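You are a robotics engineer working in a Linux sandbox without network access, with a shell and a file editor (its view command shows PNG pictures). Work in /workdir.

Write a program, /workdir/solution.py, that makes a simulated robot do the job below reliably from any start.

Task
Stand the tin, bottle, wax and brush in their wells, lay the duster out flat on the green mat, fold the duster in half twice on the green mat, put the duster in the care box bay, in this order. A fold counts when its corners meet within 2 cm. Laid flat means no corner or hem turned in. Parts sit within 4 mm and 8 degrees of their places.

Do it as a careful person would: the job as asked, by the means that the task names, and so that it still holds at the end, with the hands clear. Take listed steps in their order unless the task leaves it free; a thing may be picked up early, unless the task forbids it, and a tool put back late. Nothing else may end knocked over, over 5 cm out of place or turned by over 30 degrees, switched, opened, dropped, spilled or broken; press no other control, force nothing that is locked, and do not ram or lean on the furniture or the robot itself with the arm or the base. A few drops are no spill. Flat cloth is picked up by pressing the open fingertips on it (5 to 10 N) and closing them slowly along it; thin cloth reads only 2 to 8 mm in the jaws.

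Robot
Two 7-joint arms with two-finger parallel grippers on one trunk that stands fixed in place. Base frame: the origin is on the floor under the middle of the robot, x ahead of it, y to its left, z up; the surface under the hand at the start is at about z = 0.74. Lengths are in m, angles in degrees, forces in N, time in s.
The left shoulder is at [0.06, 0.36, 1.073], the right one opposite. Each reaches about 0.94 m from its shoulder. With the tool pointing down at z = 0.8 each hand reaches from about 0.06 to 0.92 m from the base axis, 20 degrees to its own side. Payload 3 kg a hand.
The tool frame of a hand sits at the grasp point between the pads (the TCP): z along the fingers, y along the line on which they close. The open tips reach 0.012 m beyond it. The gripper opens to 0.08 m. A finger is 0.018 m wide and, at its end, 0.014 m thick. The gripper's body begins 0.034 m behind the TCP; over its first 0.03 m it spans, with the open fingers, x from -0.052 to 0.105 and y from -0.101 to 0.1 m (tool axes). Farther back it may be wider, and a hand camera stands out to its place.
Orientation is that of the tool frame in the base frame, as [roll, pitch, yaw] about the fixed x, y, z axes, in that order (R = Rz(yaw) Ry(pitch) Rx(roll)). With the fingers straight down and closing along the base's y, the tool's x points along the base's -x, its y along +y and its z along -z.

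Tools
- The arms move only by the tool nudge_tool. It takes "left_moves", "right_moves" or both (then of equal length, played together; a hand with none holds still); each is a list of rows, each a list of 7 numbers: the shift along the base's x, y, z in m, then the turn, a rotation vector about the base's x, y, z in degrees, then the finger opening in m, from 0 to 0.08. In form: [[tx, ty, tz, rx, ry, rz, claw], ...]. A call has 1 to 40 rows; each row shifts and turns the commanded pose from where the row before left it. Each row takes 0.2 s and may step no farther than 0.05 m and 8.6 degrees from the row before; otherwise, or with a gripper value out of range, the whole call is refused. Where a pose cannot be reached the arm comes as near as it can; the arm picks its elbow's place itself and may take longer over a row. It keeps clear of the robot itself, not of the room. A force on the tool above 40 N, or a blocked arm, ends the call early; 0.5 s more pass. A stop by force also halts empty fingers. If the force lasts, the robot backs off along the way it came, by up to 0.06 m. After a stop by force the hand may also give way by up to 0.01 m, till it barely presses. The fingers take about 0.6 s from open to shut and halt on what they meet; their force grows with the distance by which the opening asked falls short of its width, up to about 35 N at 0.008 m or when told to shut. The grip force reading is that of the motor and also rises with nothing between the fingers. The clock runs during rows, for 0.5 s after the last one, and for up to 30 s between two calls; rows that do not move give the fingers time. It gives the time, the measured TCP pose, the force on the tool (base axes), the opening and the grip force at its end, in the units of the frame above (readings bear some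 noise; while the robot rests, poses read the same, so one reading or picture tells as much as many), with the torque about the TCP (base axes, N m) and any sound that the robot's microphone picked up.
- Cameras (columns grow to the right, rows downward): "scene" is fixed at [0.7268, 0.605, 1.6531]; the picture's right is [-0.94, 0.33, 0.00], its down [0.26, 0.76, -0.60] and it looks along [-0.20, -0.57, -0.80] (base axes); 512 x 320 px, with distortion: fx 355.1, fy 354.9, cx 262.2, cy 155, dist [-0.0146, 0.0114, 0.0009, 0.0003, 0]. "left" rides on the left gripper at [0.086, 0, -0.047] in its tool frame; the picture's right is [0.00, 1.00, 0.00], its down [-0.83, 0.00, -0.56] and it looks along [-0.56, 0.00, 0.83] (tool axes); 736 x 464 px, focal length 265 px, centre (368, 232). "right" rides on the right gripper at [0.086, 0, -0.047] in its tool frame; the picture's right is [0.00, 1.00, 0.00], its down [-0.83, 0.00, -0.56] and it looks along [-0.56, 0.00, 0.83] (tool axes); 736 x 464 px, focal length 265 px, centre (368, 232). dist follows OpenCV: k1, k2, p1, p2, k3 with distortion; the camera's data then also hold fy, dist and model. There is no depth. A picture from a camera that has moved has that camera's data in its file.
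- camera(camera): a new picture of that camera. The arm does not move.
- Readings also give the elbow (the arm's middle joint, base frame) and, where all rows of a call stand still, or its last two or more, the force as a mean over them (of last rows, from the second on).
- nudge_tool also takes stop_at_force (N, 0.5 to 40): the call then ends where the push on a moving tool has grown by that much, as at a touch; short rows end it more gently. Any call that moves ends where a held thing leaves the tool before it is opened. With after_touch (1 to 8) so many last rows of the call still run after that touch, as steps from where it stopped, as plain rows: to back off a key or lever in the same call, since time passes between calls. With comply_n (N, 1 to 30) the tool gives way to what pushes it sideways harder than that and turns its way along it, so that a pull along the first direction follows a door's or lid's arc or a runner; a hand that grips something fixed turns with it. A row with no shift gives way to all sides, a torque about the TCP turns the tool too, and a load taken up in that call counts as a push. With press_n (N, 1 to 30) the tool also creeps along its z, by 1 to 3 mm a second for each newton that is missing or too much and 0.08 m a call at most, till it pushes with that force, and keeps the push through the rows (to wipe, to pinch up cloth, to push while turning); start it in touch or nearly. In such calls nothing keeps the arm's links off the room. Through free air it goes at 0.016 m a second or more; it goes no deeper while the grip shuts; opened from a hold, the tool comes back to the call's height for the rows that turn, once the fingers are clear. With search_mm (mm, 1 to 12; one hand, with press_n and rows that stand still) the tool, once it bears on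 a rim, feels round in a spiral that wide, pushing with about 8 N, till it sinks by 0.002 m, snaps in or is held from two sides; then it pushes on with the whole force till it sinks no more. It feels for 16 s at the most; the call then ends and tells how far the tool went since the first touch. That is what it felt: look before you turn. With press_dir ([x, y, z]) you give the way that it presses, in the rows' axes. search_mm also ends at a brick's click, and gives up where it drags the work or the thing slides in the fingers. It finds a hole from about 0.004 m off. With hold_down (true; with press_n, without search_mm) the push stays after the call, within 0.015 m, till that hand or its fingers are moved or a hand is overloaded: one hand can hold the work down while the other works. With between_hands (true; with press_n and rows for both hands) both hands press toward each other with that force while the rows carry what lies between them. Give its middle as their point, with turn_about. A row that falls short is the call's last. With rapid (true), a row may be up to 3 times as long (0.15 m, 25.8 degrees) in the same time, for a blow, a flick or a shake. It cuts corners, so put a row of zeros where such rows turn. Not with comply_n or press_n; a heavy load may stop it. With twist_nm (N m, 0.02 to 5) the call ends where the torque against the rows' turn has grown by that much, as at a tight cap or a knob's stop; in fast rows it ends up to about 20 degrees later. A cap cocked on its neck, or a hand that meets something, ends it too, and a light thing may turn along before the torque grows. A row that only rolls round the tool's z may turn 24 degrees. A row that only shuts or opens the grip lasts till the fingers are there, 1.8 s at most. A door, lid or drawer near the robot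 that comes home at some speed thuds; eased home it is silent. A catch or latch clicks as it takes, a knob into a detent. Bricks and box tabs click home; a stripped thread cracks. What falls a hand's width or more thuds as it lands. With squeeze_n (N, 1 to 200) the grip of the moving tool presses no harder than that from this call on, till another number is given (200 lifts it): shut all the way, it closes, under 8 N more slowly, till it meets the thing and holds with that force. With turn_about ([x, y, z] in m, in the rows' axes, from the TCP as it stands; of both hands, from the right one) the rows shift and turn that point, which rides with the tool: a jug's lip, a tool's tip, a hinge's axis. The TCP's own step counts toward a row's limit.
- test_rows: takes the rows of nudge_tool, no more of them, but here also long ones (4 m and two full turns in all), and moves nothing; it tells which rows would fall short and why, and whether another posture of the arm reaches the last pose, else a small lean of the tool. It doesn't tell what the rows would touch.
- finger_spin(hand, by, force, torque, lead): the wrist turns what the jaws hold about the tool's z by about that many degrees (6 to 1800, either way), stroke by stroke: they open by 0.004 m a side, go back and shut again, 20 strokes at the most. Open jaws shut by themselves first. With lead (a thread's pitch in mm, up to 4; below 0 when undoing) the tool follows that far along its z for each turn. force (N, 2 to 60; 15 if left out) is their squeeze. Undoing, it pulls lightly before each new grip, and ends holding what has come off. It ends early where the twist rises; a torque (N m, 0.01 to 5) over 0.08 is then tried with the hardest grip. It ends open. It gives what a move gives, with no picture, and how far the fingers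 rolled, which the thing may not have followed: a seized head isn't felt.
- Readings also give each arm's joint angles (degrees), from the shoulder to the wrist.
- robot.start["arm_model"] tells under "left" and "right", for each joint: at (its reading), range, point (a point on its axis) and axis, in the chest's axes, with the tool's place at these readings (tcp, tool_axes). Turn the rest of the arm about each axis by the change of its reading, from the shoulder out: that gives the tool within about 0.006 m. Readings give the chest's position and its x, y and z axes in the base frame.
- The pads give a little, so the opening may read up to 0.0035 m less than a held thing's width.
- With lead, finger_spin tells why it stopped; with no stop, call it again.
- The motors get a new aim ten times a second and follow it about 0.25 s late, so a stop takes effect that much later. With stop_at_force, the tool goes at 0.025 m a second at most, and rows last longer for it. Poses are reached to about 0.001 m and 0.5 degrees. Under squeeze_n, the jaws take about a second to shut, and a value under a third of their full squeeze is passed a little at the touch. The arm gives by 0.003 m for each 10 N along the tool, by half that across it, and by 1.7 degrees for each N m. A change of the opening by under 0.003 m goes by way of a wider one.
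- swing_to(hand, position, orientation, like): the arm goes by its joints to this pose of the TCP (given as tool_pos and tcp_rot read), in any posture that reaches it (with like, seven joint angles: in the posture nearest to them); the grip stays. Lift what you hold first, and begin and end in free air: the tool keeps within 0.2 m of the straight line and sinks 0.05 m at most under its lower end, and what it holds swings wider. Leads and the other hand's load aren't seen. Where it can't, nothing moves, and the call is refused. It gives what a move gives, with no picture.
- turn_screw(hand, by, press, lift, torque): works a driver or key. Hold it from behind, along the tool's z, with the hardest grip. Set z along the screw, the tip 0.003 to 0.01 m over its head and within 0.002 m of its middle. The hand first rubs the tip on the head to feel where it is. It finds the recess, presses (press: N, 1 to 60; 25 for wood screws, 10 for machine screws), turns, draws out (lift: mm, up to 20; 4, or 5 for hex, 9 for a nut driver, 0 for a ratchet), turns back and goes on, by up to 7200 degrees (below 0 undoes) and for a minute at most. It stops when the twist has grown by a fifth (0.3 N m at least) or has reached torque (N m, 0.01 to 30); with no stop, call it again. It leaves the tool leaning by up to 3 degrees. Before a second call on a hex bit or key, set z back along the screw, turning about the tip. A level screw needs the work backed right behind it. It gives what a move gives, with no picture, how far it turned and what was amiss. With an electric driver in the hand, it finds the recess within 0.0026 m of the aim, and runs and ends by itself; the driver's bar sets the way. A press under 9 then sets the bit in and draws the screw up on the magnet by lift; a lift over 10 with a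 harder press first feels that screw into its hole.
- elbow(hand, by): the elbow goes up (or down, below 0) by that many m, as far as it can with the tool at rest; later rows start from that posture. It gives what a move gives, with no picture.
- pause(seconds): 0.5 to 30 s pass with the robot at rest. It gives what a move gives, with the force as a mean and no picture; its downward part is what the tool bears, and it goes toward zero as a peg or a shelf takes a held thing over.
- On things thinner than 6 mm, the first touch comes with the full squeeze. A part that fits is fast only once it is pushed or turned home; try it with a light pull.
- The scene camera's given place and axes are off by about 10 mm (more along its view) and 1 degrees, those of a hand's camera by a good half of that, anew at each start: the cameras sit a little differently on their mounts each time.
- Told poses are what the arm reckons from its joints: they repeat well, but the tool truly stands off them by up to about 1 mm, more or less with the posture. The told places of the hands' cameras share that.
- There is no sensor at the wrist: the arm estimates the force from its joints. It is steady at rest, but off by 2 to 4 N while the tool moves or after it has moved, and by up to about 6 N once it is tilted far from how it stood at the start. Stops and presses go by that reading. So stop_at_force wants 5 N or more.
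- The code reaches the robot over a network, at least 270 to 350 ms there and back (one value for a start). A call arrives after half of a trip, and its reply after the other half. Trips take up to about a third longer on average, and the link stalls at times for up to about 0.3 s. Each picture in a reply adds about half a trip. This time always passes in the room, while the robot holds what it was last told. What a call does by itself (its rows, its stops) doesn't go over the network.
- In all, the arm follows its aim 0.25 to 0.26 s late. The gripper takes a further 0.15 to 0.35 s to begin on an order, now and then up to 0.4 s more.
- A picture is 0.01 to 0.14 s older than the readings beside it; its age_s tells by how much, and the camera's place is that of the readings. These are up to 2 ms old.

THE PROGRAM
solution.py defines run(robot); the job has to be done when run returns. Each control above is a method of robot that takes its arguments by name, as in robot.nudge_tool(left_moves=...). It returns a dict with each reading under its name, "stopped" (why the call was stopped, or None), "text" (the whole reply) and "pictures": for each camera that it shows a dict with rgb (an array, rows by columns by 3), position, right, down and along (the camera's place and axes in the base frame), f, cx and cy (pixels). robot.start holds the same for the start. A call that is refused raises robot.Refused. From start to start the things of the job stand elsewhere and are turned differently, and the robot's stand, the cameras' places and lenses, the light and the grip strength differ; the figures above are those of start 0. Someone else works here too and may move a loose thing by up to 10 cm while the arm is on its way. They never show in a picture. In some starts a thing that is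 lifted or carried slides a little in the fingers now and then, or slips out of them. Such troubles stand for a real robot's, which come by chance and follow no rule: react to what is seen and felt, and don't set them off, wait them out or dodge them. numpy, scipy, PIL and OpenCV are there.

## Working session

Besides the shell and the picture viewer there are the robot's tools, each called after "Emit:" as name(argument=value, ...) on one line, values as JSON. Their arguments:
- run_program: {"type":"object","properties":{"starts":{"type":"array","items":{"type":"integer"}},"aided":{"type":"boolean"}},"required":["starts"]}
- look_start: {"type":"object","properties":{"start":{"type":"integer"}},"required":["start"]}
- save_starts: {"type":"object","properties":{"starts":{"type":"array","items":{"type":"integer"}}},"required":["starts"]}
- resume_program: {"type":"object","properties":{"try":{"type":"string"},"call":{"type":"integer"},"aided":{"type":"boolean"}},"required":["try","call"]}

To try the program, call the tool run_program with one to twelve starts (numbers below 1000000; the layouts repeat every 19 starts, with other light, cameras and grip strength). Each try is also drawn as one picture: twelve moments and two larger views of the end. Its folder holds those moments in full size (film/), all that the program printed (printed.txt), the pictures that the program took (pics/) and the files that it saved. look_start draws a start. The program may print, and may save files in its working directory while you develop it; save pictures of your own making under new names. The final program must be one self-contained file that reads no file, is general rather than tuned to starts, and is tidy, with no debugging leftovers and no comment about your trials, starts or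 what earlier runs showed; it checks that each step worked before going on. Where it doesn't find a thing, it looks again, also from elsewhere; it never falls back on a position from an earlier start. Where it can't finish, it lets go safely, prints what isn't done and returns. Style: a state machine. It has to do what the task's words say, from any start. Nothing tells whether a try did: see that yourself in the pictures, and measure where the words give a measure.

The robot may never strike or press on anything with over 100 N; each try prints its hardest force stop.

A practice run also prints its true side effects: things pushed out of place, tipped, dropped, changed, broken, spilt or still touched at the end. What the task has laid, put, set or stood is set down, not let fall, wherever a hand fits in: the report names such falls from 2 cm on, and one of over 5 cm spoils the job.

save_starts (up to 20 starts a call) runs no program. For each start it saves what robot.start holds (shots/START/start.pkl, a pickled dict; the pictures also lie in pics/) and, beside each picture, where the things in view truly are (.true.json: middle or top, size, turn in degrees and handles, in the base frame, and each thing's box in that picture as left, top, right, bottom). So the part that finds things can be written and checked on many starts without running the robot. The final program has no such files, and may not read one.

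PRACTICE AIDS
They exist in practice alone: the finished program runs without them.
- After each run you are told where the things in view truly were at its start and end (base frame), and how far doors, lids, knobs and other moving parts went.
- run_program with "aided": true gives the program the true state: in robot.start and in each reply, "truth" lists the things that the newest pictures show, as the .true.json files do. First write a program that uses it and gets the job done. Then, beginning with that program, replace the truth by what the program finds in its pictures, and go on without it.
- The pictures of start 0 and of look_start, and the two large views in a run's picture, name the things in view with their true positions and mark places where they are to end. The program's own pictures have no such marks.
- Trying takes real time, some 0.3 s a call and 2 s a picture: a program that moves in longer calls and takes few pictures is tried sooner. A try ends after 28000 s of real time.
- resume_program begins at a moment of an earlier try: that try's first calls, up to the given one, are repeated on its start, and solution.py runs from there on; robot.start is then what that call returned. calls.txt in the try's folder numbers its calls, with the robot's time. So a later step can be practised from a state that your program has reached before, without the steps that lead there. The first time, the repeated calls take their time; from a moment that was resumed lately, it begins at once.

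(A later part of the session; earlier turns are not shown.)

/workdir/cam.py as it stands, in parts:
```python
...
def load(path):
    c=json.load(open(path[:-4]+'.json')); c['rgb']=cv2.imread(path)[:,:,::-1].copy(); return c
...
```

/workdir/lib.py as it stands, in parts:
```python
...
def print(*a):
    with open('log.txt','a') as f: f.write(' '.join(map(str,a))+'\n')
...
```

```bash
cd /workdir; cat src/exp1.py; cat mont.py cam.py kin.py
```

```text
def blue_mask(rgb):
    c=cv2.GaussianBlur(rgb,(0,0),0.8).astype(np.float32)+6
    return (np.log(c[...,2]/c[...,0])>0.27)&(np.log(c[...,2]/c[...,1])>0.08)
def project(c,P):
    q=(P-c['position'])@np.array([c['right'],c['down'],c['along']]).T
    return np.stack([c['cx']+c['f']*q[...,0]/q[...,2],c['cy']+c['f']*q[...,1]/q[...,2]],-1),q[...,2]
def view_pose(target,heading,dist=0.25):
    R=tool(heading,56); return Pose(target-dist*compass(heading)-R@np.array([0.086,0,-0.047]),R)
def hull(pics,top):
    g=np.arange(-0.14,0.14,0.004); zs=np.arange(-0.44,-0.08,0.004)
    P=np.stack(np.meshgrid(g,g,zs,indexing='ij'),-1).reshape(-1,3)+top
    for c in pics:
        d=cv2.distanceTransform((~blue_mask(c['rgb'])).astype(np.uint8),cv2.DIST_L2,3)
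        uv,z=project(c,P); u=np.clip(uv[:,0].round().astype(int),0,735); v=np.clip(uv[:,1].round().astype(int),0,463)
        P=P[d[v,u]*z/c['f']<0.006]
    return P
def scan(A,hand,height,back=False):
    top=A.pose(OTHER[hand]).p; pics=[]
    for h in ((30,70,110) if back else (110,70,30)):
        A.move({hand:view_pose(at_height(top,height),-SIDE[hand]*h),hand+'_jaw':0.08})
        pics.append(A.robot.camera(camera=hand)['pictures'][hand])
    return hull(pics,top)
def lowest(P):
    z=np.sort(P[:,2])[3]; tip=P[P[:,2]<=z+0.002]; tip=tip[np.argmin(np.linalg.norm(tip-np.median(tip,0),axis=1))]
    near=P[(np.linalg.norm(P[:,:2]-tip[:2],axis=1)<0.03)&(abs(P[:,2]-z-0.024)<0.003)]
    return tip,near.mean(0)
def shoulders(P):
    z=np.sort(P[:,2])[3]; sl=P[abs(P[:,2]-z-0.07)<0.012][:,:2]; c=sl.mean(0)
    w,v=np.linalg.eigh(np.cov((sl-c).T)); u=np.r_[v[:,1],0]; out=[]
    Q=P[(P[:,2]>z+0.06)&(P[:,2]<z+0.13)]
    for s in (1,-1):
        sc=Q@(s*u*0.9-0.42*UP); out.append((Q[sc>sc.max()-0.004].mean(0),s*u))
    log('shoulders',np.sqrt(w),out[0][0],out[1][0],bearing(u),'tipz',z)
    return out
def pinch(A,poses,jaw):
    A.move({**{h:Pose(at_height(p.p,0.80),p.R) for h,p in poses.items()},**{h+'_jaw':jaw for h in poses}})
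    for h in poses: A.robot.camera(camera=h)
    A.move({h:at_height(p.p,0.756) for h,p in poses.items()},step=0.025)
    A.move({**{h+'_jaw':jaw for h in poses},'rows':4},*[{h+'_jaw':max(w,0) for h in poses} for w in np.arange(jaw-0.006,-0.006,-0.006)],press_n=7)
    for h in poses: A.robot.camera(camera=h)
def corners(A):
    return np.array(A.robot.truth['duster']['own_corners'])
def run(robot):
    robot=Spy(robot); A=Arms(robot); n=start_no()
    c=np.array(robot.truth['duster']['centre']); mat=np.array(robot.truth['green mat']['top'])
    st=np.array([0.55,-0.10,1.20])
    A.move({'right':Pose(at_height(c,0.86),tool(0)),'right_jaw':0.05,'left':view_pose(at_height(st,1.0),-110)},{'right':at_height(c,0.762)},{'right_jaw':0})
    A.move({'right':at_height(c,0.95)},{'right':Pose(st+0.05*UP,tool(60))})
    for attempt in range(3):
        P=scan(A,'left',1.03); tip,g=lowest(P); log('tip',tip,g)
        R=tool(-60,100)
        A.move({'left':Pose(g-0.06*R[:,2]-0.04*UP,R)},{'left':g-0.035*UP},{'left':g+0.004*R[:,2],'step':0.02})
        robot.camera(camera='left'); A.move({'left_jaw':0})
        if A.width('left')>0.0008: break
        A.move({'left_jaw':0.08},{'left':g-0.1*R[:,2]-0.04*UP})
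    A.move({'right':Pose(np.array([0.55,-0.18,1.14]),tool(70,30)),'left':Pose(np.array([0.55,-0.03,1.14]),tool(-70,30))},{'right_jaw':0.08})
    A.move({'right':view_pose(at_height(st,1.02),110)},{'left':Pose(st+0.02*UP,tool(-90)),'right':view_pose(at_height(st,0.95),110)})
    P=scan(A,'right',0.95); sh=shoulders(P)
    d=min((wrap(60+180-bearing(u)) for _,u in sh),key=abs); log('turn',d)
    A.move({'left':Pose(A.aim['left'].p,tool(-90+d))})
    for attempt in range(3):
        P=scan(A,'right',0.95,attempt==0); q,u=max(shoulders(P),key=lambda s:s[1]@compass(240))
        R=tool(np.clip(bearing(-u),30,90),90); g=q-0.018*u+0.012*UP
        A.move({'right':Pose(g-0.07*R[:,2]-0.02*UP,R)},{'right':g,'step':0.025})
        robot.camera(camera='right'); A.move({'right_jaw':0})
        if A.width('right')>0.0008: break
        A.move({'right_jaw':0.08},{'right':g-0.12*R[:,2]})
    L=norm(A.pose('left').p-A.pose('right').p); log('span',L)
    S=0.275; th=np.arccos(min(1,S/L)); depth=S*np.cos(th)
    nn=compass(-18); t=compass(-108)
    D=mat+[-0.16,0.12,0]; Af=D+depth*nn-S*np.sin(th)*t
    def both(a,z,lean=10): return {'left':Pose(at_height(a,z),tool(-108,lean)),'right':Pose(at_height(a+(L-0.005)*t,z),tool(72,lean))}
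    a0=Af-(depth+0.06)*nn
    mid=(A.pose('left').p+A.pose('right').p)/2
    A.move({'left':Pose(mid-0.35*L*t+0.35*L*UP,tool(-108,10)),'right':Pose(mid+0.35*L*t-0.35*L*UP+0.0,tool(72,55))},both(a0,0.74+depth+0.05))
    robot.camera(camera='scene')
    a1=Af.copy()
    while spare_reach('left',both(a1,0.77)['left'])<0.005: a1-=0.005*nn
    A.move(both(a0+0.03*nn,0.74+depth-0.02),both(a1,0.77),{'left_jaw':0.04,'right_jaw':0.04},both(a1,0.90),step=0.035)
    park={'left':Pose(np.array([0.45,0.2,1.0]),tool(-30))}
    A.move({**park,'right':Pose(mat+[0.0,0,0.26],tool(0,-20)),'right_jaw':0.08}); robot.camera(camera='right')
    oc=corners(A)
    k=min(range(4),key=lambda i:oc[i,0]+oc[(i+1)%4,0]); a,b=sorted([oc[k],oc[(k+1)%4]],key=lambda p:-p[1]); log('pair',a,b,norm(a-b))
    if norm(a-b)<0.25: return
    t=unit(at_height(b-a,0)); nn=np.cross(UP,t); yaw=bearing(nn)
    jaw,inset=((0.03,0.033),(0.04,0.012))[n%2]
    ps={'left':Pose(a+inset*nn+0.016*t,tool(yaw-90)),'right':Pose(b+inset*nn-0.016*t,tool(yaw+90))}
    A.move({h:Pose(at_height(p.p,0.88),p.R) for h,p in ps.items()})
    pinch(A,ps,jaw); L=norm(ps['left'].p-ps['right'].p)
    def both(x,z,lean=0): return {h:Pose(np.array([x,mat[1]+0.03+SIDE[h]*L/2,z]),tool(-90*SIDE[h],lean,0)) for h in HANDS}
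    x1=mat[0]-0.165
    A.move({h:A.aim[h].p+0.1*UP for h in HANDS},both(x1+0.1,1.06),both(x1+0.33,1.05,40),step=0.04)
    robot.camera(camera='scene')
    A.move(both(x1+0.29,1.0,40),both(x1+0.03,0.78,15),both(x1,0.762,10),step=0.035)
    robot.camera(camera='left')
    A.move({'left_jaw':0.04,'right_jaw':0.04},both(x1-0.01,0.88,10))
    A.move({**park,'right':Pose(mat+[0.0,0,0.26],tool(0,-20)),'right_jaw':0.08}); robot.camera(camera='right')
import cv2,numpy as np,glob,sys,os
# usage: mont.py rundir cols scale [from to]
d=sys.argv[1]
if not os.path.isdir(d): d=sorted(glob.glob(f'runs/{d}_*'))[0] if d!='last' else sorted(glob.glob('runs/*'))[-1]
cols=int(sys.argv[2]); sc=float(sys.argv[3])
f=[x for x in sorted(glob.glob(d+'/pics/*.png')) if '000_' not in x]
if len(sys.argv)>4:
    sel=sys.argv[4]
    if ':' in sel:
        a,b=sel.split(':'); f=f[int(a) if a else None:int(b) if b else None]
    else: f=[x for x in f if int(os.path.basename(x).split('_')[0]) in map(int,sel.split(','))]
W,H=int(736*sc),int(464*sc)
ims=[]
for x in f:
    im=cv2.resize(cv2.imread(x),(W,H),interpolation=cv2.INTER_AREA); cv2.putText(im,os.path.basename(x)[:-4],(4,16),0,0.5,(0,0,255),1,cv2.LINE_AA); ims.append(im)
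while len(ims)%cols: ims.append(np.zeros((H,W,3),np.uint8))
cv2.imwrite('v/m.png',np.vstack([np.hstack(ims[i:i+cols]) for i in range(0,len(ims),cols)])); print(d,len(f))
import numpy as np, json, cv2
def load(path):
    c=json.load(open(path[:-4]+'.json')); c['rgb']=cv2.imread(path)[:,:,::-1].copy(); return c
def proj(c,P):
    d=np.asarray(P,float)-np.array(c['position']); R=np.array([c['right'],c['down'],c['along']])
    q=d@R.T; return np.stack([c['cx']+c['f']*q[...,0]/q[...,2],c['cy']+c['f']*q[...,1]/q[...,2]],-1)
def ortho(c,x0,x1,y0,y1,z,res):
    xs=np.arange(x0,x1,res); ys=np.arange(y0,y1,res)
    X,Y=np.meshgrid(xs,ys,indexing='ij'); uv=proj(c,np.stack([X,Y,np.full_like(X,z)],-1)).astype(np.float32)
    return cv2.remap(c['rgb'],uv[...,0],uv[...,1],cv2.INTER_CUBIC)
import numpy as np, pickle
from lib import *
AM=pickle.load(open('/workdir/shots/0/start.pkl','rb'))['arm_model']
CH=np.array([0,0,1.073])
def fk(h,q):
    m=AM[h]; R=np.eye(3); t=np.zeros(3); pts=[];ax=[]
    for p,a,q0,qi in zip(m['point'],m['axis'],m['at'],q):
        p=np.array(p);a=np.array(a)/np.linalg.norm(a)
        pts.append(R@p+t+CH); ax.append(R@a)
        Ri=rotv(a*(qi-q0)); t=t+R@(p-Ri@p); R=R@Ri
    return R@np.array(m['tcp'])+t+CH, R@np.array(m['tool_axes']).T, np.array(pts),np.array(ax)
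def ik(h,p,Rt,q,it=60):
    q=np.array(q,float); rg=np.array(AM[h]['range'])
    for _ in range(it):
        P,R,pts,ax=fk(h,q)
        e=np.r_[p-P,0.2*Rot.from_matrix(Rt@R.T).as_rotvec()]
        if np.linalg.norm(e)<2e-4: break
        J=np.vstack([np.cross(ax,P-pts).T,0.2*ax.T])
        dq=np.degrees(J.T@np.linalg.solve(J@J.T+1e-4*np.eye(6),e))
        q=np.clip(q+dq*min(1,10/np.abs(dq).max()),rg[:,0],rg[:,1])
    return q,np.linalg.norm(e)
def slack(h,p,R):
    S=np.array([0.06,0.36 if h=='left' else -0.36,1.073]); z=R[:,2]
    d=np.array(p)-0.207*z-S; a=d@z; r=np.linalg.norm(d-a*z)
    return 0.7194-np.hypot(a,r-0.088)
```

```bash
cd /workdir; ls runs/007_start13 runs/007_start13/pics; cat runs/007_start13/log.txt | cut -c1-260; cat shots/0/pics/000_scene.true.json | head -150
```

```text
runs/007_start13:
calls.txt
film
film.png
log.txt
pics
printed.txt
solution.py

runs/007_start13/pics:
000_left.json
000_left.png
000_right.json
000_right.png
000_scene.json
000_scene.png
005_left.json
005_left.png
008_left.json
008_left.png
010_left.json
010_left.png
013_left.json
013_left.png
020_right.json
020_right.png
022_right.json
022_right.png
025_right.json
025_right.png
028_right.json
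028_right.png
031_right.json
031_right.png
033_right.json
033_right.png
036_right.json
036_right.png
040_scene.json
040_scene.png
044_right.json
044_right.png
048_left.json
048_left.png
049_right.json
049_right.png
053_left.json
053_left.png
054_right.json
054_right.png
057_scene.json
057_scene.png
059_left.json
059_left.png
063_right.json
063_right.png
#1 t=5.9 r=23 left [0.6056, 0.053, 1.0443] rot [-179.9, 55.9, 70.4] F [-2.1, 2.6, -1.0] w 0.0799 q [10, 19, 6, 106, 58, 74, -121]  
#1 t=5.9 r=23 right [0.5718, -0.1606, 0.7623] rot [-179.7, -0.1, -180.0] F [-0.8, -0.2, 3.4] w 0.0041 q [14, 33, 6, 125, -9, 23, 28]  
#2 t=9.1 r=47 right [0.55, -0.1, 1.2503] rot [-179.9, 0.1, -120.0] F [0.8, 0.9, 1.2] w 0.0039 q [13, -1, 15, 93, 0, 88, -32]  
#3 t=10.1 r=53 left [0.6055, 0.0529, 1.0747] rot [179.9, 55.9, 70.0] F [-1.6, 1.6, -1.4] w 0.0799 q [10, 17, 6, 104, 57, 76, -118]  
#4 pic left 005_left.png ([[0.486, -0.162, 1.163], [0.551, -0.107, 1.071], [0.597, -0.013, 1.16], [0.552, -0.179, 1.215]], 0.13, 1.279)
#5 t=12.4 r=70 left [0.4939, 0.0527, 1.0744] rot [-179.9, 56.1, 110.3] F [-0.7, 2.8, -1.8] w 0.0799 q [19, -13, 12, 142, 90, 33, -112]  
#6 pic left 008_left.png ([[0.486, -0.163, 1.163], [0.552, -0.109, 1.071], [0.596, -0.014, 1.159], [0.552, -0.18, 1.215]], 0.14, 1.279)
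#7 t=14.8 r=87 left [0.4092, -0.0189, 1.0743] rot [179.9, 56.2, 150.4] F [-2.7, 3.3, 0.3] w 0.0799 q [-23, -27, 76, 131, 160, -6, -126]  
#8 pic left 010_left.png ([[0.486, -0.164, 1.163], [0.553, -0.11, 1.071], [0.597, -0.014, 1.16], [0.553, -0.18, 1.215]], 0.14, 1.279)
tip [0.546, -0.1, 1.0703] [0.5457, -0.1, 1.0943]
#9 t=18.3 r=109 left [0.5475, -0.1038, 1.0946] rot [1.1, 80.4, -59.0] F [-3.1, 4.0, -1.5] w 0.0799 q [-84, -19, 121, 128, 161, 66, -152]  
#10 pic left 013_left.png ([[0.487, -0.164, 1.163], [0.552, -0.106, 1.071], [0.597, -0.014, 1.16], [0.552, -0.18, 1.215]], 0.14, 1.279)
#11 t=24.6 r=148 left [0.5477, -0.1035, 1.0949] rot [-0.8, 80.2, -60.9] F [-3.4, 3.0, -1.7] w 0.0038 q [-84, -19, 121, 128, 161, 66, -151]  
#12 t=28.0 r=174 left [0.5496, -0.0299, 1.1392] rot [-180.0, 30.0, 110.2] F [-2.5, 1.2, -1.0] w 0.0038 q [-76, 1, 112, 117, 24, 40, -50]  
#12 t=28.0 r=174 right [0.5498, -0.1805, 1.1399] rot [-179.8, 30.0, -110.3] F [0.0, 3.8, 1.1] w 0.0799 q [12, -15, 2, 131, 33, 51, -74]  
#13 t=31.9 r=190 left [0.5497, -0.0997, 1.2197] rot [179.9, 0.1, 90.1] F [-1.5, 1.0, -1.5] w 0.0038 q [-102, -33, 124, 63, 27, 96, -59]  
#13 t=31.9 r=190 right [0.606, -0.2537, 0.9946] rot [179.8, 56.0, -70.3] F [0.7, 1.4, 2.3] w 0.0799 q [4, 20, -10, 109, 52, 87, -136]  
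#14 t=32.9 r=194 right [0.6061, -0.2537, 0.9947] rot [179.8, 56.0, -70.3] F [1.0, 1.3, 2.4] w 0.0799 q [4, 20, -10, 109, 52, 87, -136]  
#15 pic right 020_right.png ([[0.589, -0.089, 1.018], [0.551, -0.091, 1.21], [0.493, -0.134, 0.994], [0.535, -0.117, 0.857]], 0.13, 1.229)
#16 t=35.1 r=205 right [0.4941, -0.2527, 0.9947] rot [-180.0, 55.8, -110.3] F [0.5, 3.5, 1.2] w 0.0799 q [8, -13, -8, 153, 79, 50, -130]  
#17 pic right 022_right.png ([[0.582, -0.088, 1.016], [0.551, -0.09, 1.211], [0.496, -0.129, 0.994], [0.539, -0.11, 0.857]], 0.13, 1.23)
#18 t=37.5 r=214 right [0.4079, -0.1819, 0.9952] rot [179.8, 56.0, -150.4] F [-2.2, 1.8, 0.4] w 0.0799 q [8, -29, 26, 162, 157, 13, -146]  
#19 pic right 025_right.png ([[0.581, -0.084, 1.017], [0.55, -0.09, 1.211], [0.496, -0.13, 0.994], [0.539, -0.11, 0.858]], 0.13, 1.23)
shoulders [0.0343, 0.0438] [0.5817, 0.0163, 0.9837] [0.5257, -0.1907, 0.9627] 81.7633 tipz 0.8957
turn -21.7633
#20 t=40.2 r=226 left [0.5501, -0.1003, 1.2196] rot [179.9, 0.1, 68.5] F [-2.1, 0.7, 0.0] w 0.0038 q [-103, -32, 127, 63, 26, 96, -80]  
#21 t=41.2 r=229 right [0.4087, -0.1822, 0.9953] rot [179.7, 56.1, -150.4] F [-2.8, 1.4, 0.3] w 0.0799 q [9, -29, 26, 162, 157, 14, -146]  
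#22 pic right 028_right.png ([[0.581, -0.089, 1.014], [0.554, -0.093, 1.21], [0.487, -0.112, 0.994], [0.535, -0.106, 0.857]], 0.13, 1.229)
#23 t=43.6 r=237 right [0.4941, -0.2541, 0.9945] rot [-180.0, 56.0, -109.6] F [-0.1, 3.0, 0.7] w 0.0799 q [11, -12, -11, 152, 78, 51, -130]  
#24 pic right 031_right.png ([[0.585, -0.096, 1.015], [0.554, -0.092, 1.21], [0.487, -0.111, 0.993], [0.534, -0.107, 0.857]], 0.13, 1.229)
#25 t=45.9 r=247 right [0.606, -0.2543, 0.9956] rot [179.6, 55.5, -70.2] F [1.2, 0.5, 1.8] w 0.0799 q [6, 21, -12, 108, 52, 88, -136]  
#26 pic right 033_right.png ([[0.585, -0.097, 1.015], [0.554, -0.092, 1.21], [0.487, -0.11, 0.993], [0.534, -0.106, 0.857]], 0.13, 1.229)
shoulders [0.0271, 0.0446] [0.5444, 0.0208, 0.9716] [0.5618, -0.1853, 0.9508] 102.8377 tipz 0.8716
#27 t=48.9 r=258 right [0.5578, -0.1677, 0.963] rot [116.7, 89.8, -153.5] F [0.9, 1.4, 4.1] w 0.0799 q [4, 22, -6, 129, 90, 92, -150]  
#28 pic right 036_right.png ([[0.585, -0.094, 1.015], [0.554, -0.092, 1.21], [0.488, -0.11, 0.993], [0.535, -0.106, 0.857]], 0.13, 1.229)
#29 t=51.1 r=267 right [0.558, -0.1682, 0.9631] rot [127.7, 89.8, -142.5] F [1.9, 2.1, 4.1] w 0.002 q [4, 22, -6, 129, 90, 92, -151]  
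span 0.2652
#30 t=54.1 r=281 left [0.3608, -0.0417, 1.0644] rot [179.7, 10.0, 72.0] F [-0.2, 1.3, -1.0] w 0.0038 q [-82, 15, 134, 133, -3, 52, -53]  
#30 t=54.1 r=281 right [0.2811, -0.2901, 1.0646] rot [-179.7, 10.0, -108.1] F [-0.4, 1.9, 1.4] w 0.002 q [-4, -71, 13, 171, 22, 77, -76]  
#31 pic scene 040_scene.png ([[0.386, -0.101, 0.853], [0.363, -0.036, 1.054], [0.26, -0.256, 0.983], [0.262, -0.349, 0.929]], 0.19, 1.089)
#32 t=60.0 r=307 left [0.6795, -0.1458, 0.9] rot [179.9, 10.0, 72.0] F [-2.3, -1.5, -1.6] w 0.0398 q [-123, -66, 137, 51, 51, 74, -87]  
#32 t=60.0 r=307 right [0.5995, -0.3931, 0.8993] rot [-179.9, 10.1, -108.0] F [-0.6, 2.4, 0.9] w 0.0399 q [-54, 20, 49, 131, -8, 34, -73]  
#33 t=63.6 r=312 left [0.4491, 0.1996, 0.9994] rot [180.0, 0.0, 149.9] F [-1.9, -0.1, -1.7] w 0.0398 q [-48, -43, 68, 145, 45, 64, -42]  
#33 t=63.6 r=312 right [0.5791, -0.1819, 0.9996] rot [-179.8, -20.1, 179.9] F [1.4, -0.7, 2.7] w 0.0799 q [-21, 20, 42, 106, -6, 78, 24]  
#34 pic right 044_right.png ([[0.442, -0.142, 0.745], [0.693, -0.131, 0.755], [0.537, -0.346, 0.752], [0.475, -0.433, 0.741]], 0.7, 0.77)
pair [0.442, -0.142, 0.745] [0.475, -0.433, 0.741] 0.2929
#35 t=68.1 r=318 left [0.4557, -0.1563, 0.8795] rot [-179.9, -0.2, 96.5] F [-1.2, 0.4, -0.3] w 0.0398 q [-79, -50, 122, 101, 49, 58, -59]  
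#35 t=68.1 r=318 right [0.4865, -0.4158, 0.8799] rot [180.0, 0.1, -83.6] F [0.3, 0.9, 3.0] w 0.0799 q [-46, 2, 38, 151, -2, 28, -103]  
#36 t=70.6 r=321 left [0.4553, -0.1571, 0.7999] rot [-179.9, -0.2, 96.5] F [-1.3, 0.0, 0.1] w 0.0398 q [-83, -57, 129, 99, 55, 53, -62]  
#36 t=70.6 r=321 right [0.4865, -0.4155, 0.7999] rot [180.0, 0.1, -83.6] F [-0.1, 1.3, 1.3] w 0.0399 q [-41, 18, 28, 148, -28, 18, -83]  
#37 pic left 048_left.png ([[0.442, -0.142, 0.745], [0.693, -0.131, 0.755], [0.537, -0.346, 0.752], [0.475, -0.433, 0.741]], 0.7, 0.77)
#38 pic right 049_right.png ([[0.442, -0.142, 0.745], [0.693, -0.131, 0.755], [0.537, -0.346, 0.752], [0.475, -0.433, 0.741]], 0.7, 0.77)
#39 t=72.7 r=327 left [0.4551, -0.1571, 0.7552] rot [-179.9, -0.2, 96.5] F [-2.2, 0.7, 0.3] w 0.0398 q [-86, -61, 132, 97, 58, 50, -63]  
#39 t=72.7 r=327 right [0.4859, -0.4155, 0.7559] rot [180.0, 0.1, -83.6] F [-0.5, 0.5, 2.5] w 0.0399 q [-33, 26, 18, 145, -38, 13, -76]  
#40 t=83.0 r=368 left [0.456, -0.1571, 0.7537] rot [179.9, 0.0, 96.4] F [-1.0, 0.3, 8.2] w 0.0027 q [-86, -62, 132, 97, 58, 50, -63] {'press_n': 7} 
#40 t=83.0 r=368 right [0.4871, -0.4159, 0.7538] rot [-180.0, 0.1, -83.7] F [-1.2, 1.2, 6.2] w 0.0022 q [-33, 26, 18, 145, -38, 12, -75] {'press_n': 7} 
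#41 pic left 053_left.png ([[0.455, -0.148, 0.755], [0.681, -0.125, 0.763], [0.527, -0.347, 0.742], [0.487, -0.417, 0.748]], 0.68, 0.765)
#42 pic right 054_right.png ([[0.455, -0.148, 0.755], [0.681, -0.125, 0.763], [0.527, -0.347, 0.742], [0.487, -0.417, 0.748]], 0.68, 0.765)
#43 t=88.6 r=395 left [0.7416, -0.0194, 1.0457] rot [140.0, 0.0, 89.9] F [-2.5, 1.5, 0.1] w 0.0027 q [-98, -53, 115, 92, 43, 30, -79]  
#43 t=88.6 r=395 right [0.741, -0.2813, 1.0483] rot [-140.3, -0.2, -90.0] F [-2.4, 1.4, -0.4] w 0.0024 q [-32, 18, 37, 117, -51, 14, -44]  
#44 pic scene 057_scene.png ([[0.741, -0.01, 1.047], [0.783, -0.018, 0.774], [0.785, -0.298, 0.772], [0.745, -0.282, 1.043]], 0.12, 1.05)
#45 t=92.7 r=412 left [0.413, -0.0198, 0.7627] rot [170.0, 0.0, 90.3] F [-0.9, 1.3, 0.2] w 0.0027 q [-80, -44, 137, 130, 61, 22, -81]  
#45 t=92.7 r=412 right [0.411, -0.2813, 0.7599] rot [-169.6, 0.0, -89.7] F [-1.3, 1.8, 0.8] w 0.0022 q [-24, 24, 21, 150, -107, 8, 12]  
#46 pic left 059_left.png ([[0.413, -0.011, 0.764], [0.665, -0.004, 0.747], [0.683, -0.298, 0.742], [0.412, -0.283, 0.754]], 0.9, 0.777)
#47 t=96.7 r=423 left [0.4032, -0.0194, 0.8803] rot [170.1, -0.1, 90.3] F [-1.1, 1.0, -0.8] w 0.0398 q [-58, -32, 112, 137, 43, 32, -69]  
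#47 t=96.7 r=423 right [0.4032, -0.2799, 0.8799] rot [-170.4, -0.2, -90.1] F [-0.1, 1.4, -0.1] w 0.0403 q [-13, -13, 32, 170, 16, 12, -86]  
#48 t=100.0 r=426 left [0.4497, 0.1999, 1.0002] rot [179.8, 0.1, 150.2] F [-1.0, -1.1, -0.3] w 0.0398 q [-45, -38, 65, 145, 40, 60, -38]  
#48 t=100.0 r=426 right [0.5783, -0.1795, 0.9995] rot [-179.9, -20.3, 179.5] F [0.0, -1.2, 3.3] w 0.0799 q [-19, 20, 40, 106, -5, 78, 24]  
#49 pic right 063_right.png ([[0.4, -0.012, 0.757], [0.664, -0.004, 0.747], [0.682, -0.298, 0.742], [0.389, -0.288, 0.743]], 0.94, 0.777)
{"time_s": 0.0, "things": [{"name": "dubbin tin", "centre": [0.516, -0.058, 0.754], "size": [0.048, 0.048, 0.028], "yaw": -47.0, "tilt": 0, "foot_top_z": [0.74, 0.768], "box": [246, 143, 261, 160]}, {"name": "oil bottle", "centre": [0.491, 0.395, 0.779], "size": [0.03, 0.03, 0.078], "yaw": 116.0, "tilt": 0, "foot_top_z": [0.74, 0.818], "box": [314, 272, 329, 292]}, {"name": "wax block", "centre": [0.525, 0.259, 0.757], "size": [0.024, 0.034, 0.034], "yaw": 28.0, "tilt": 0, "foot_top_z": [0.74, 0.774], "box": [280, 231, 296, 249]}, {"name": "horsehair brush", "centre": [0.511, 0.152, 0.757], "size": [0.024, 0.058, 0.034], "yaw": -6.0, "tilt": 0, "foot_top_z": [0.74, 0.774], "box": [272, 194, 285, 217]}, {"name": "duster", "centre": [0.75, -0.063, 0.759], "corners": [[0.829, -0.152, 0.743], [0.77, 0.038, 0.757], [0.72, 0.035, 0.741], [0.721, -0.16, 0.762]], "top_z": 0.795, "own_corners": [[0.72, 0.035, 0.741], [0.735, -0.064, 0.741], [0.814, -0.114, 0.755], [0.663, -0.088, 0.741]], "lies_open": 0.23, "box": [151, 141, 207, 202]}, {"name": "green mat", "top": [0.678, -0.08, 0.74], "size": [0.39, 0.39], "yaw": -90.0}, {"name": "care box bay", "top": [0.691, 0.245, 0.746], "size": [0.224, 0.196], "yaw": -90.0}, {"name": "wooden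 care box", "centre": [0.728, 0.245, 0.753], "size": [0.24, 0.286, 0.026], "yaw": -90.0, "tilt": 0, "foot_top_z": [0.74, 0.766], "box": [150, 204, 281, 321]}, {"name": "pocket panel", "centre": [0.768, -0.395, 0.759], "size": [0.204, 0.054, 0.004], "yaw": -90.0, "tilt": 0, "foot_top_z": [0.757, 0.761], "box": [146, 79, 170, 121]}]}
```

View /workdir/start0/pics/000_scene.png

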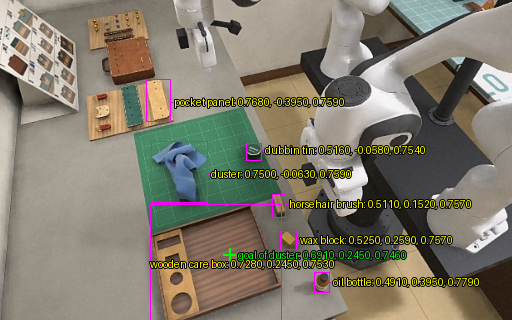

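```bash
cd /workdir; python3 - <<'E'
import cv2,numpy as np
ims=[cv2.resize(cv2.imread(f'shots/{i}/pics/000_scene.png'),(512,320)) for i in range(19)]
for i,im in enumerate(ims): cv2.putText(im,str(i),(4,20),0,0.7,(0,0,255),2)
ims.append(np.zeros_like(ims[0]))
cv2.imwrite('v/m.png',np.vstack([np.hstack(ims[i:i+4]) for i in range(0,20,4)]))
E
```

```text
(no output)
```

View /workdir/v/m.png

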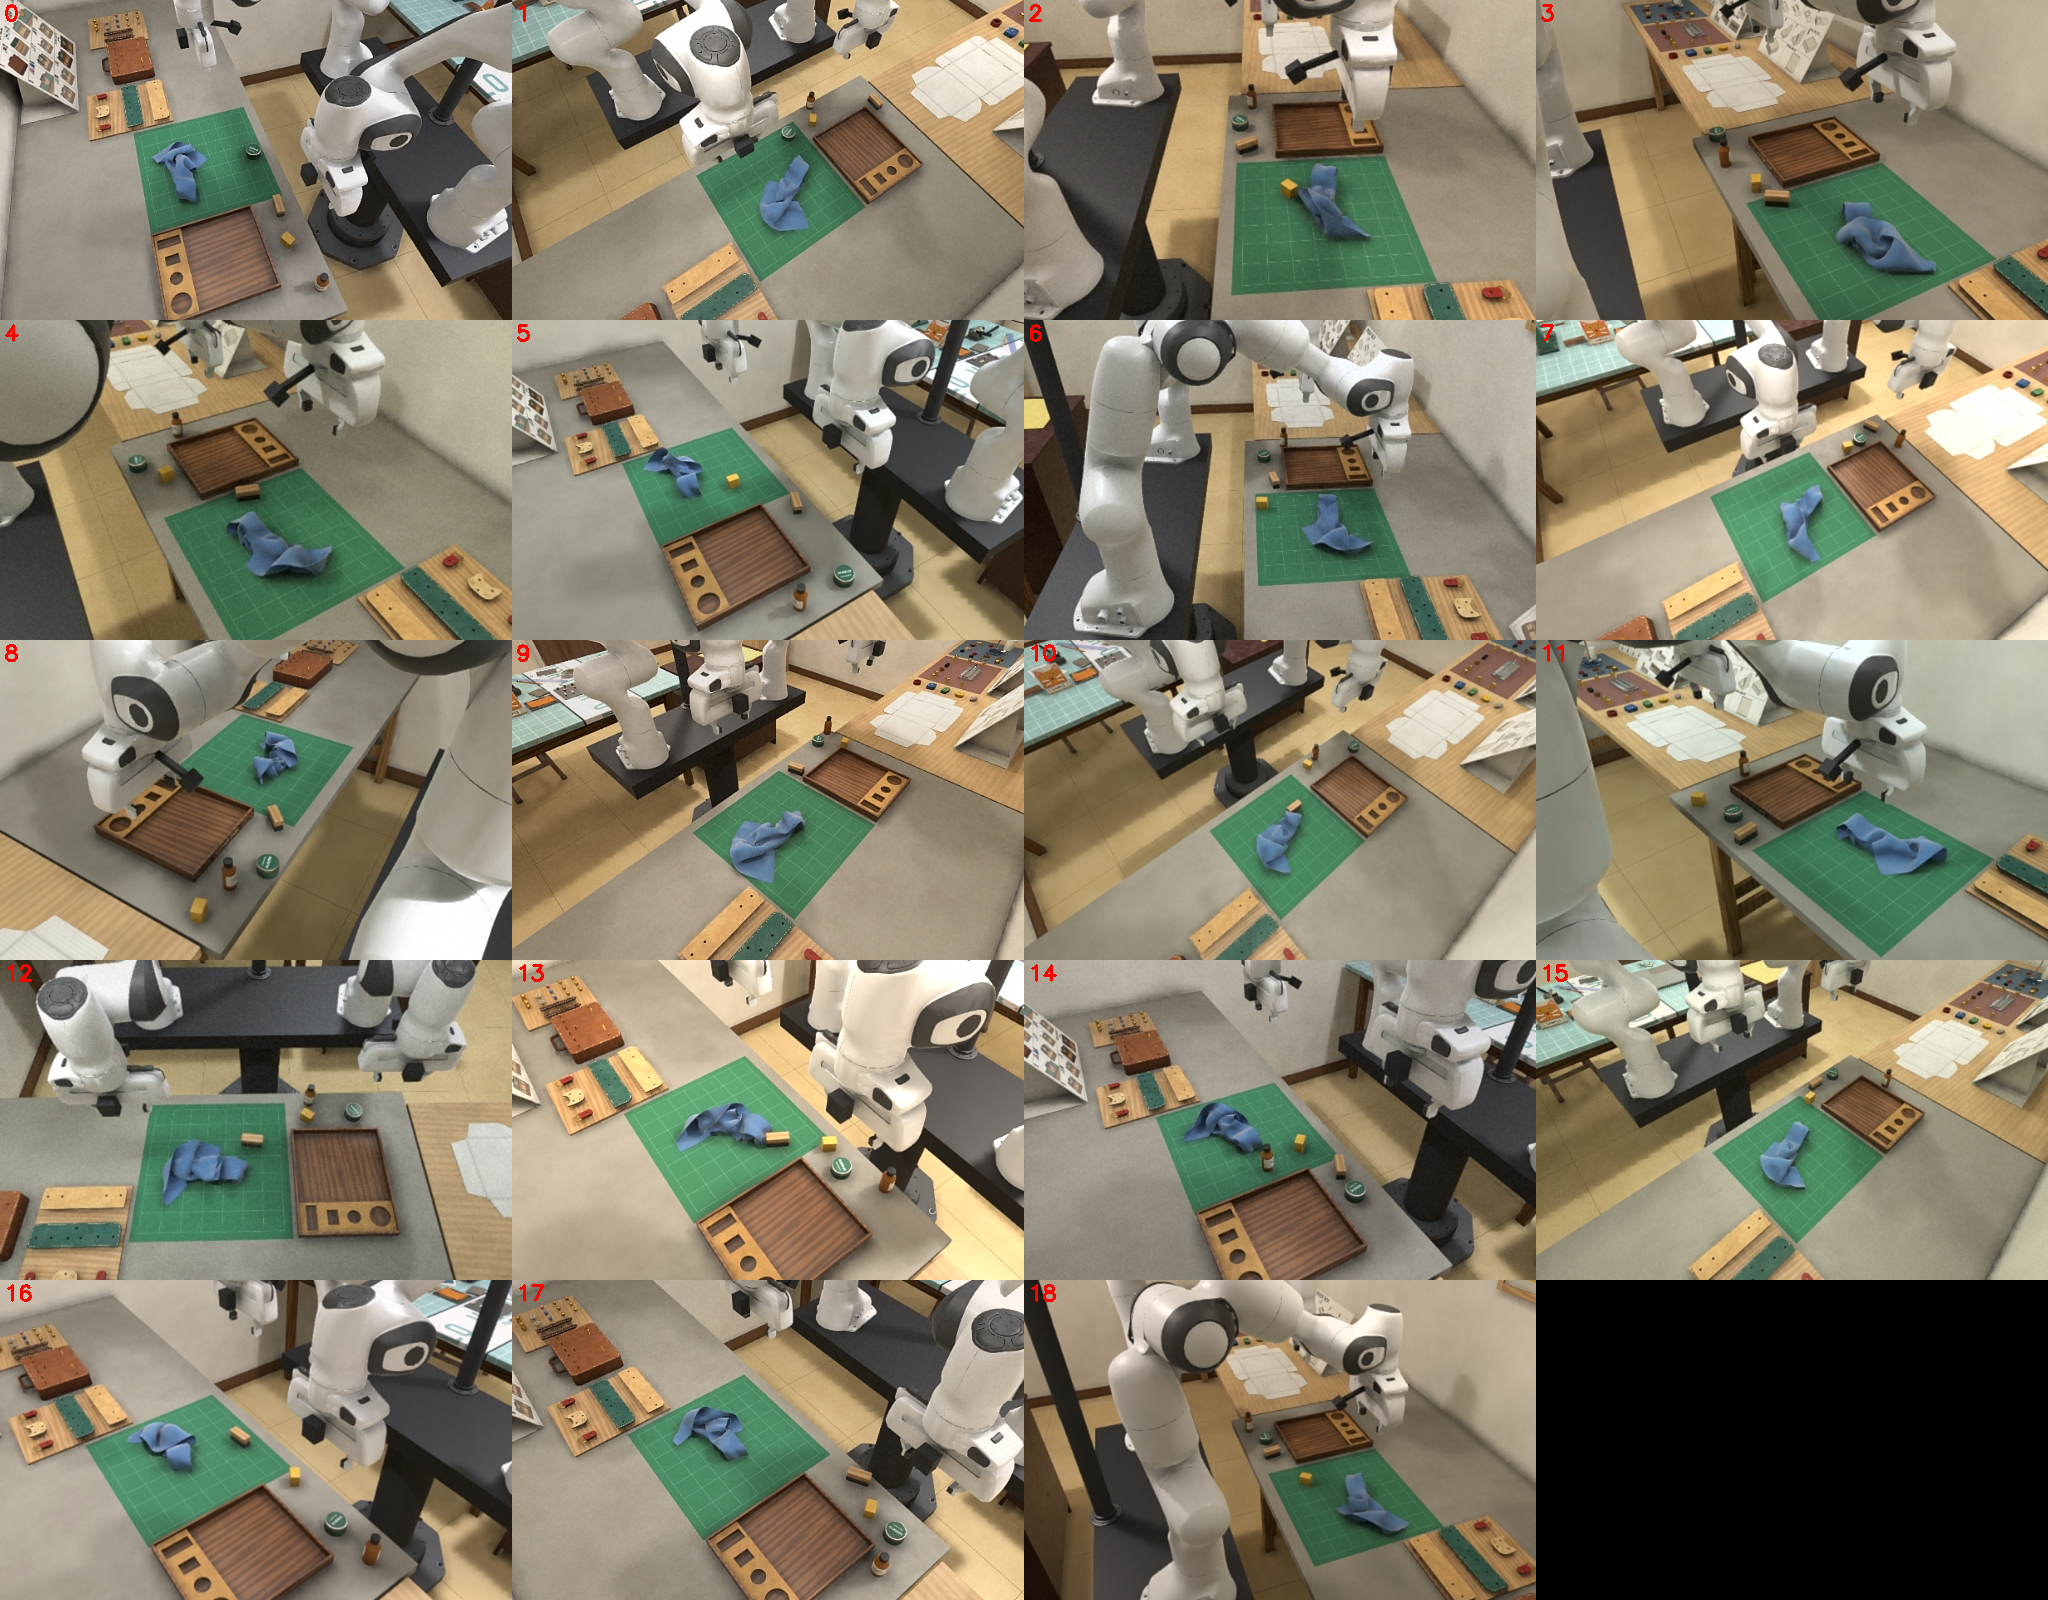

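```bash
cd /workdir; python3 mont.py runs/003_start0 3 0.9 0:9; python3 - <<'E'
import json,pickle,numpy as np
for i in range(19):
    T={t['name']:t for t in json.load(open(f'shots/{i}/pics/000_scene.true.json'))['things']}
    s=pickle.load(open(f'shots/{i}/start.pkl','rb'))
    p=s['pictures']
    print(i,T['green mat']['top'],T.get('wooden care box',{}).get('centre'),[ (T[n]['centre'][:2],T[n]['yaw']) if n in T else None for n in ('dubbin tin','oil bottle','wax block','horsehair brush')],[(round(p[h]['f'],1),p[h]['cx'],p[h].get('dist')) for h in ('left','right')])
print(p['left'].keys(),p['scene'].keys())
E
```

```text
runs/003_start0 4
0 [0.678, -0.08, 0.74] [0.728, 0.245, 0.753] [([0.516, -0.058], -47.0), ([0.491, 0.395], 116.0), ([0.525, 0.259], 28.0), ([0.511, 0.152], -6.0)] [(264.8, 368.0, None), (264.8, 368.0, None)]
1 [0.628, -0.13, 0.74] [0.678, 0.195, 0.753] [([0.475, 0.015], 110.0), ([0.415, 0.154], 110.0), ([0.477, 0.118], 51.0), ([0.538, 0.363], -93.0)] [(264.8, 368.0, None), (264.8, 368.0, None)]
2 [0.578, -0.23, 0.74] [0.628, 0.095, 0.753] [([0.391, 0.13], 131.0), ([0.426, 0.237], -109.0), ([0.51, -0.164], -140.0), ([0.411, 0.017], 117.0)] [(264.8, 368.0, None), (264.8, 368.0, None)]
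3 [0.628, -0.23, 0.74] [0.678, 0.095, 0.753] [([0.465, 0.283], -109.0), ([0.442, 0.139], 144.0), ([0.477, 0.006], 159.0), ([0.498, -0.071], -122.0)] [(264.8, 368.0, None), (264.8, 368.0, None)]
4 [0.578, -0.08, 0.74] [0.628, 0.245, 0.753] [([0.39, 0.327], -102.0), ([0.54, 0.419], -92.0), ([0.44, 0.245], 98.0), ([0.589, 0.079], -108.0)] [(264.8, 368.0, None), (264.8, 368.0, None)]
5 [0.678, -0.13, 0.74] [0.728, 0.195, 0.753] [([0.53, 0.37], -20.0), ([0.655, 0.374], 52.0), ([0.611, -0.05], -94.0), ([0.499, 0.119], 158.0)] [(264.8, 368.0, None), (264.8, 368.0, None)]
6 [0.528, -0.13, 0.74] [0.578, 0.195, 0.753] [([0.369, 0.273], 39.0), ([0.447, 0.363], -109.0), ([0.354, -0.01], 84.0), ([0.398, 0.114], -167.0)] [(264.8, 368.0, None), (264.8, 368.0, None)]
7 [0.678, -0.23, 0.74] [0.728, 0.095, 0.753] [([0.538, 0.155], -83.0), ([0.626, 0.274], -161.0), ([0.545, 0.091], -13.0), ([0.506, 0.237], 115.0)] [(264.8, 368.0, None), (264.8, 368.0, None)]
8 [0.578, -0.18, 0.74] [0.628, 0.145, 0.753] [([0.371, 0.16], -75.0), ([0.418, 0.233], -56.0), ([0.428, 0.323], 18.0), ([0.427, 0.025], 47.0)] [(264.8, 368.0, None), (264.8, 368.0, None)]
9 [0.678, -0.28, 0.74] [0.728, 0.045, 0.753] [([0.49, 0.147], -65.0), ([0.472, 0.238], -149.0), ([0.578, 0.203], 14.0), ([0.536, -0.051], -78.0)] [(264.8, 368.0, None), (264.8, 368.0, None)]
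10 [0.728, -0.28, 0.74] [0.778, 0.045, 0.753] [([0.609, 0.21], 82.0), ([0.536, 0.047], -109.0), ([0.552, -0.011], 105.0), ([0.666, -0.189], 180.0)] [(264.8, 368.0, None), (264.8, 368.0, None)]
11 [0.678, -0.18, 0.74] [0.728, 0.145, 0.753] [([0.524, 0.153], 169.0), ([0.675, 0.319], 73.0), ([0.489, 0.269], 35.0), ([0.498, 0.059], -84.0)] [(264.8, 368.0, None), (264.8, 368.0, None)]
12 [0.628, -0.13, 0.74] [0.678, 0.195, 0.753] [([0.479, 0.256], -147.0), ([0.433, 0.134], 16.0), ([0.491, 0.123], 145.0), ([0.565, -0.031], -8.0)] [(264.8, 368.0, None), (264.8, 368.0, None)]
13 [0.578, -0.18, 0.74] [0.628, 0.145, 0.753] [([0.427, 0.103], -108.0), ([0.375, 0.197], -99.0), ([0.405, 0.034], 57.0), ([0.498, -0.052], 58.0)] [(264.8, 368.0, None), (264.8, 368.0, None)]
14 [0.728, -0.13, 0.74] [0.778, 0.195, 0.753] [([0.573, 0.184], -171.0), ([0.716, 0.011], -123.0), ([0.608, -0.015], 136.0), ([0.562, 0.104], 153.0)] [(264.8, 368.0, None), (264.8, 368.0, None)]
15 [0.678, -0.18, 0.74] [0.728, 0.145, 0.753] [([0.496, 0.192], 23.0), ([0.675, 0.307], -80.0), ([0.533, 0.022], -173.0), ([0.49, 0.097], 180.0)] [(264.8, 368.0, None), (264.8, 368.0, None)]
16 [0.678, -0.23, 0.74] [0.728, 0.095, 0.753] [([0.524, 0.155], -172.0), ([0.522, 0.254], -57.0), ([0.509, -0.002], 143.0), ([0.535, -0.196], 7.0)] [(264.8, 368.0, None), (264.8, 368.0, None)]
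17 [0.678, -0.13, 0.74] [0.728, 0.195, 0.753] [([0.528, 0.32], 103.0), ([0.617, 0.354], 83.0), ([0.529, 0.245], 122.0), ([0.485, 0.165], -151.0)] [(264.8, 368.0, None), (264.8, 368.0, None)]
18 [0.528, -0.18, 0.74] [0.578, 0.145, 0.753] [([0.381, 0.186], -91.0), ([0.344, 0.274], 67.0), ([0.43, -0.072], 48.0), ([0.374, 0.097], 97.0)] [(264.8, 368.0, None), (264.8, 368.0, None)]
dict_keys(['position', 'right', 'down', 'along', 'f', 'cx', 'cy', 'age_s', 'rgb']) dict_keys(['position', 'right', 'down', 'along', 'f', 'cx', 'cy', 'fy', 'dist', 'model', 'age_s', 'rgb'])
```

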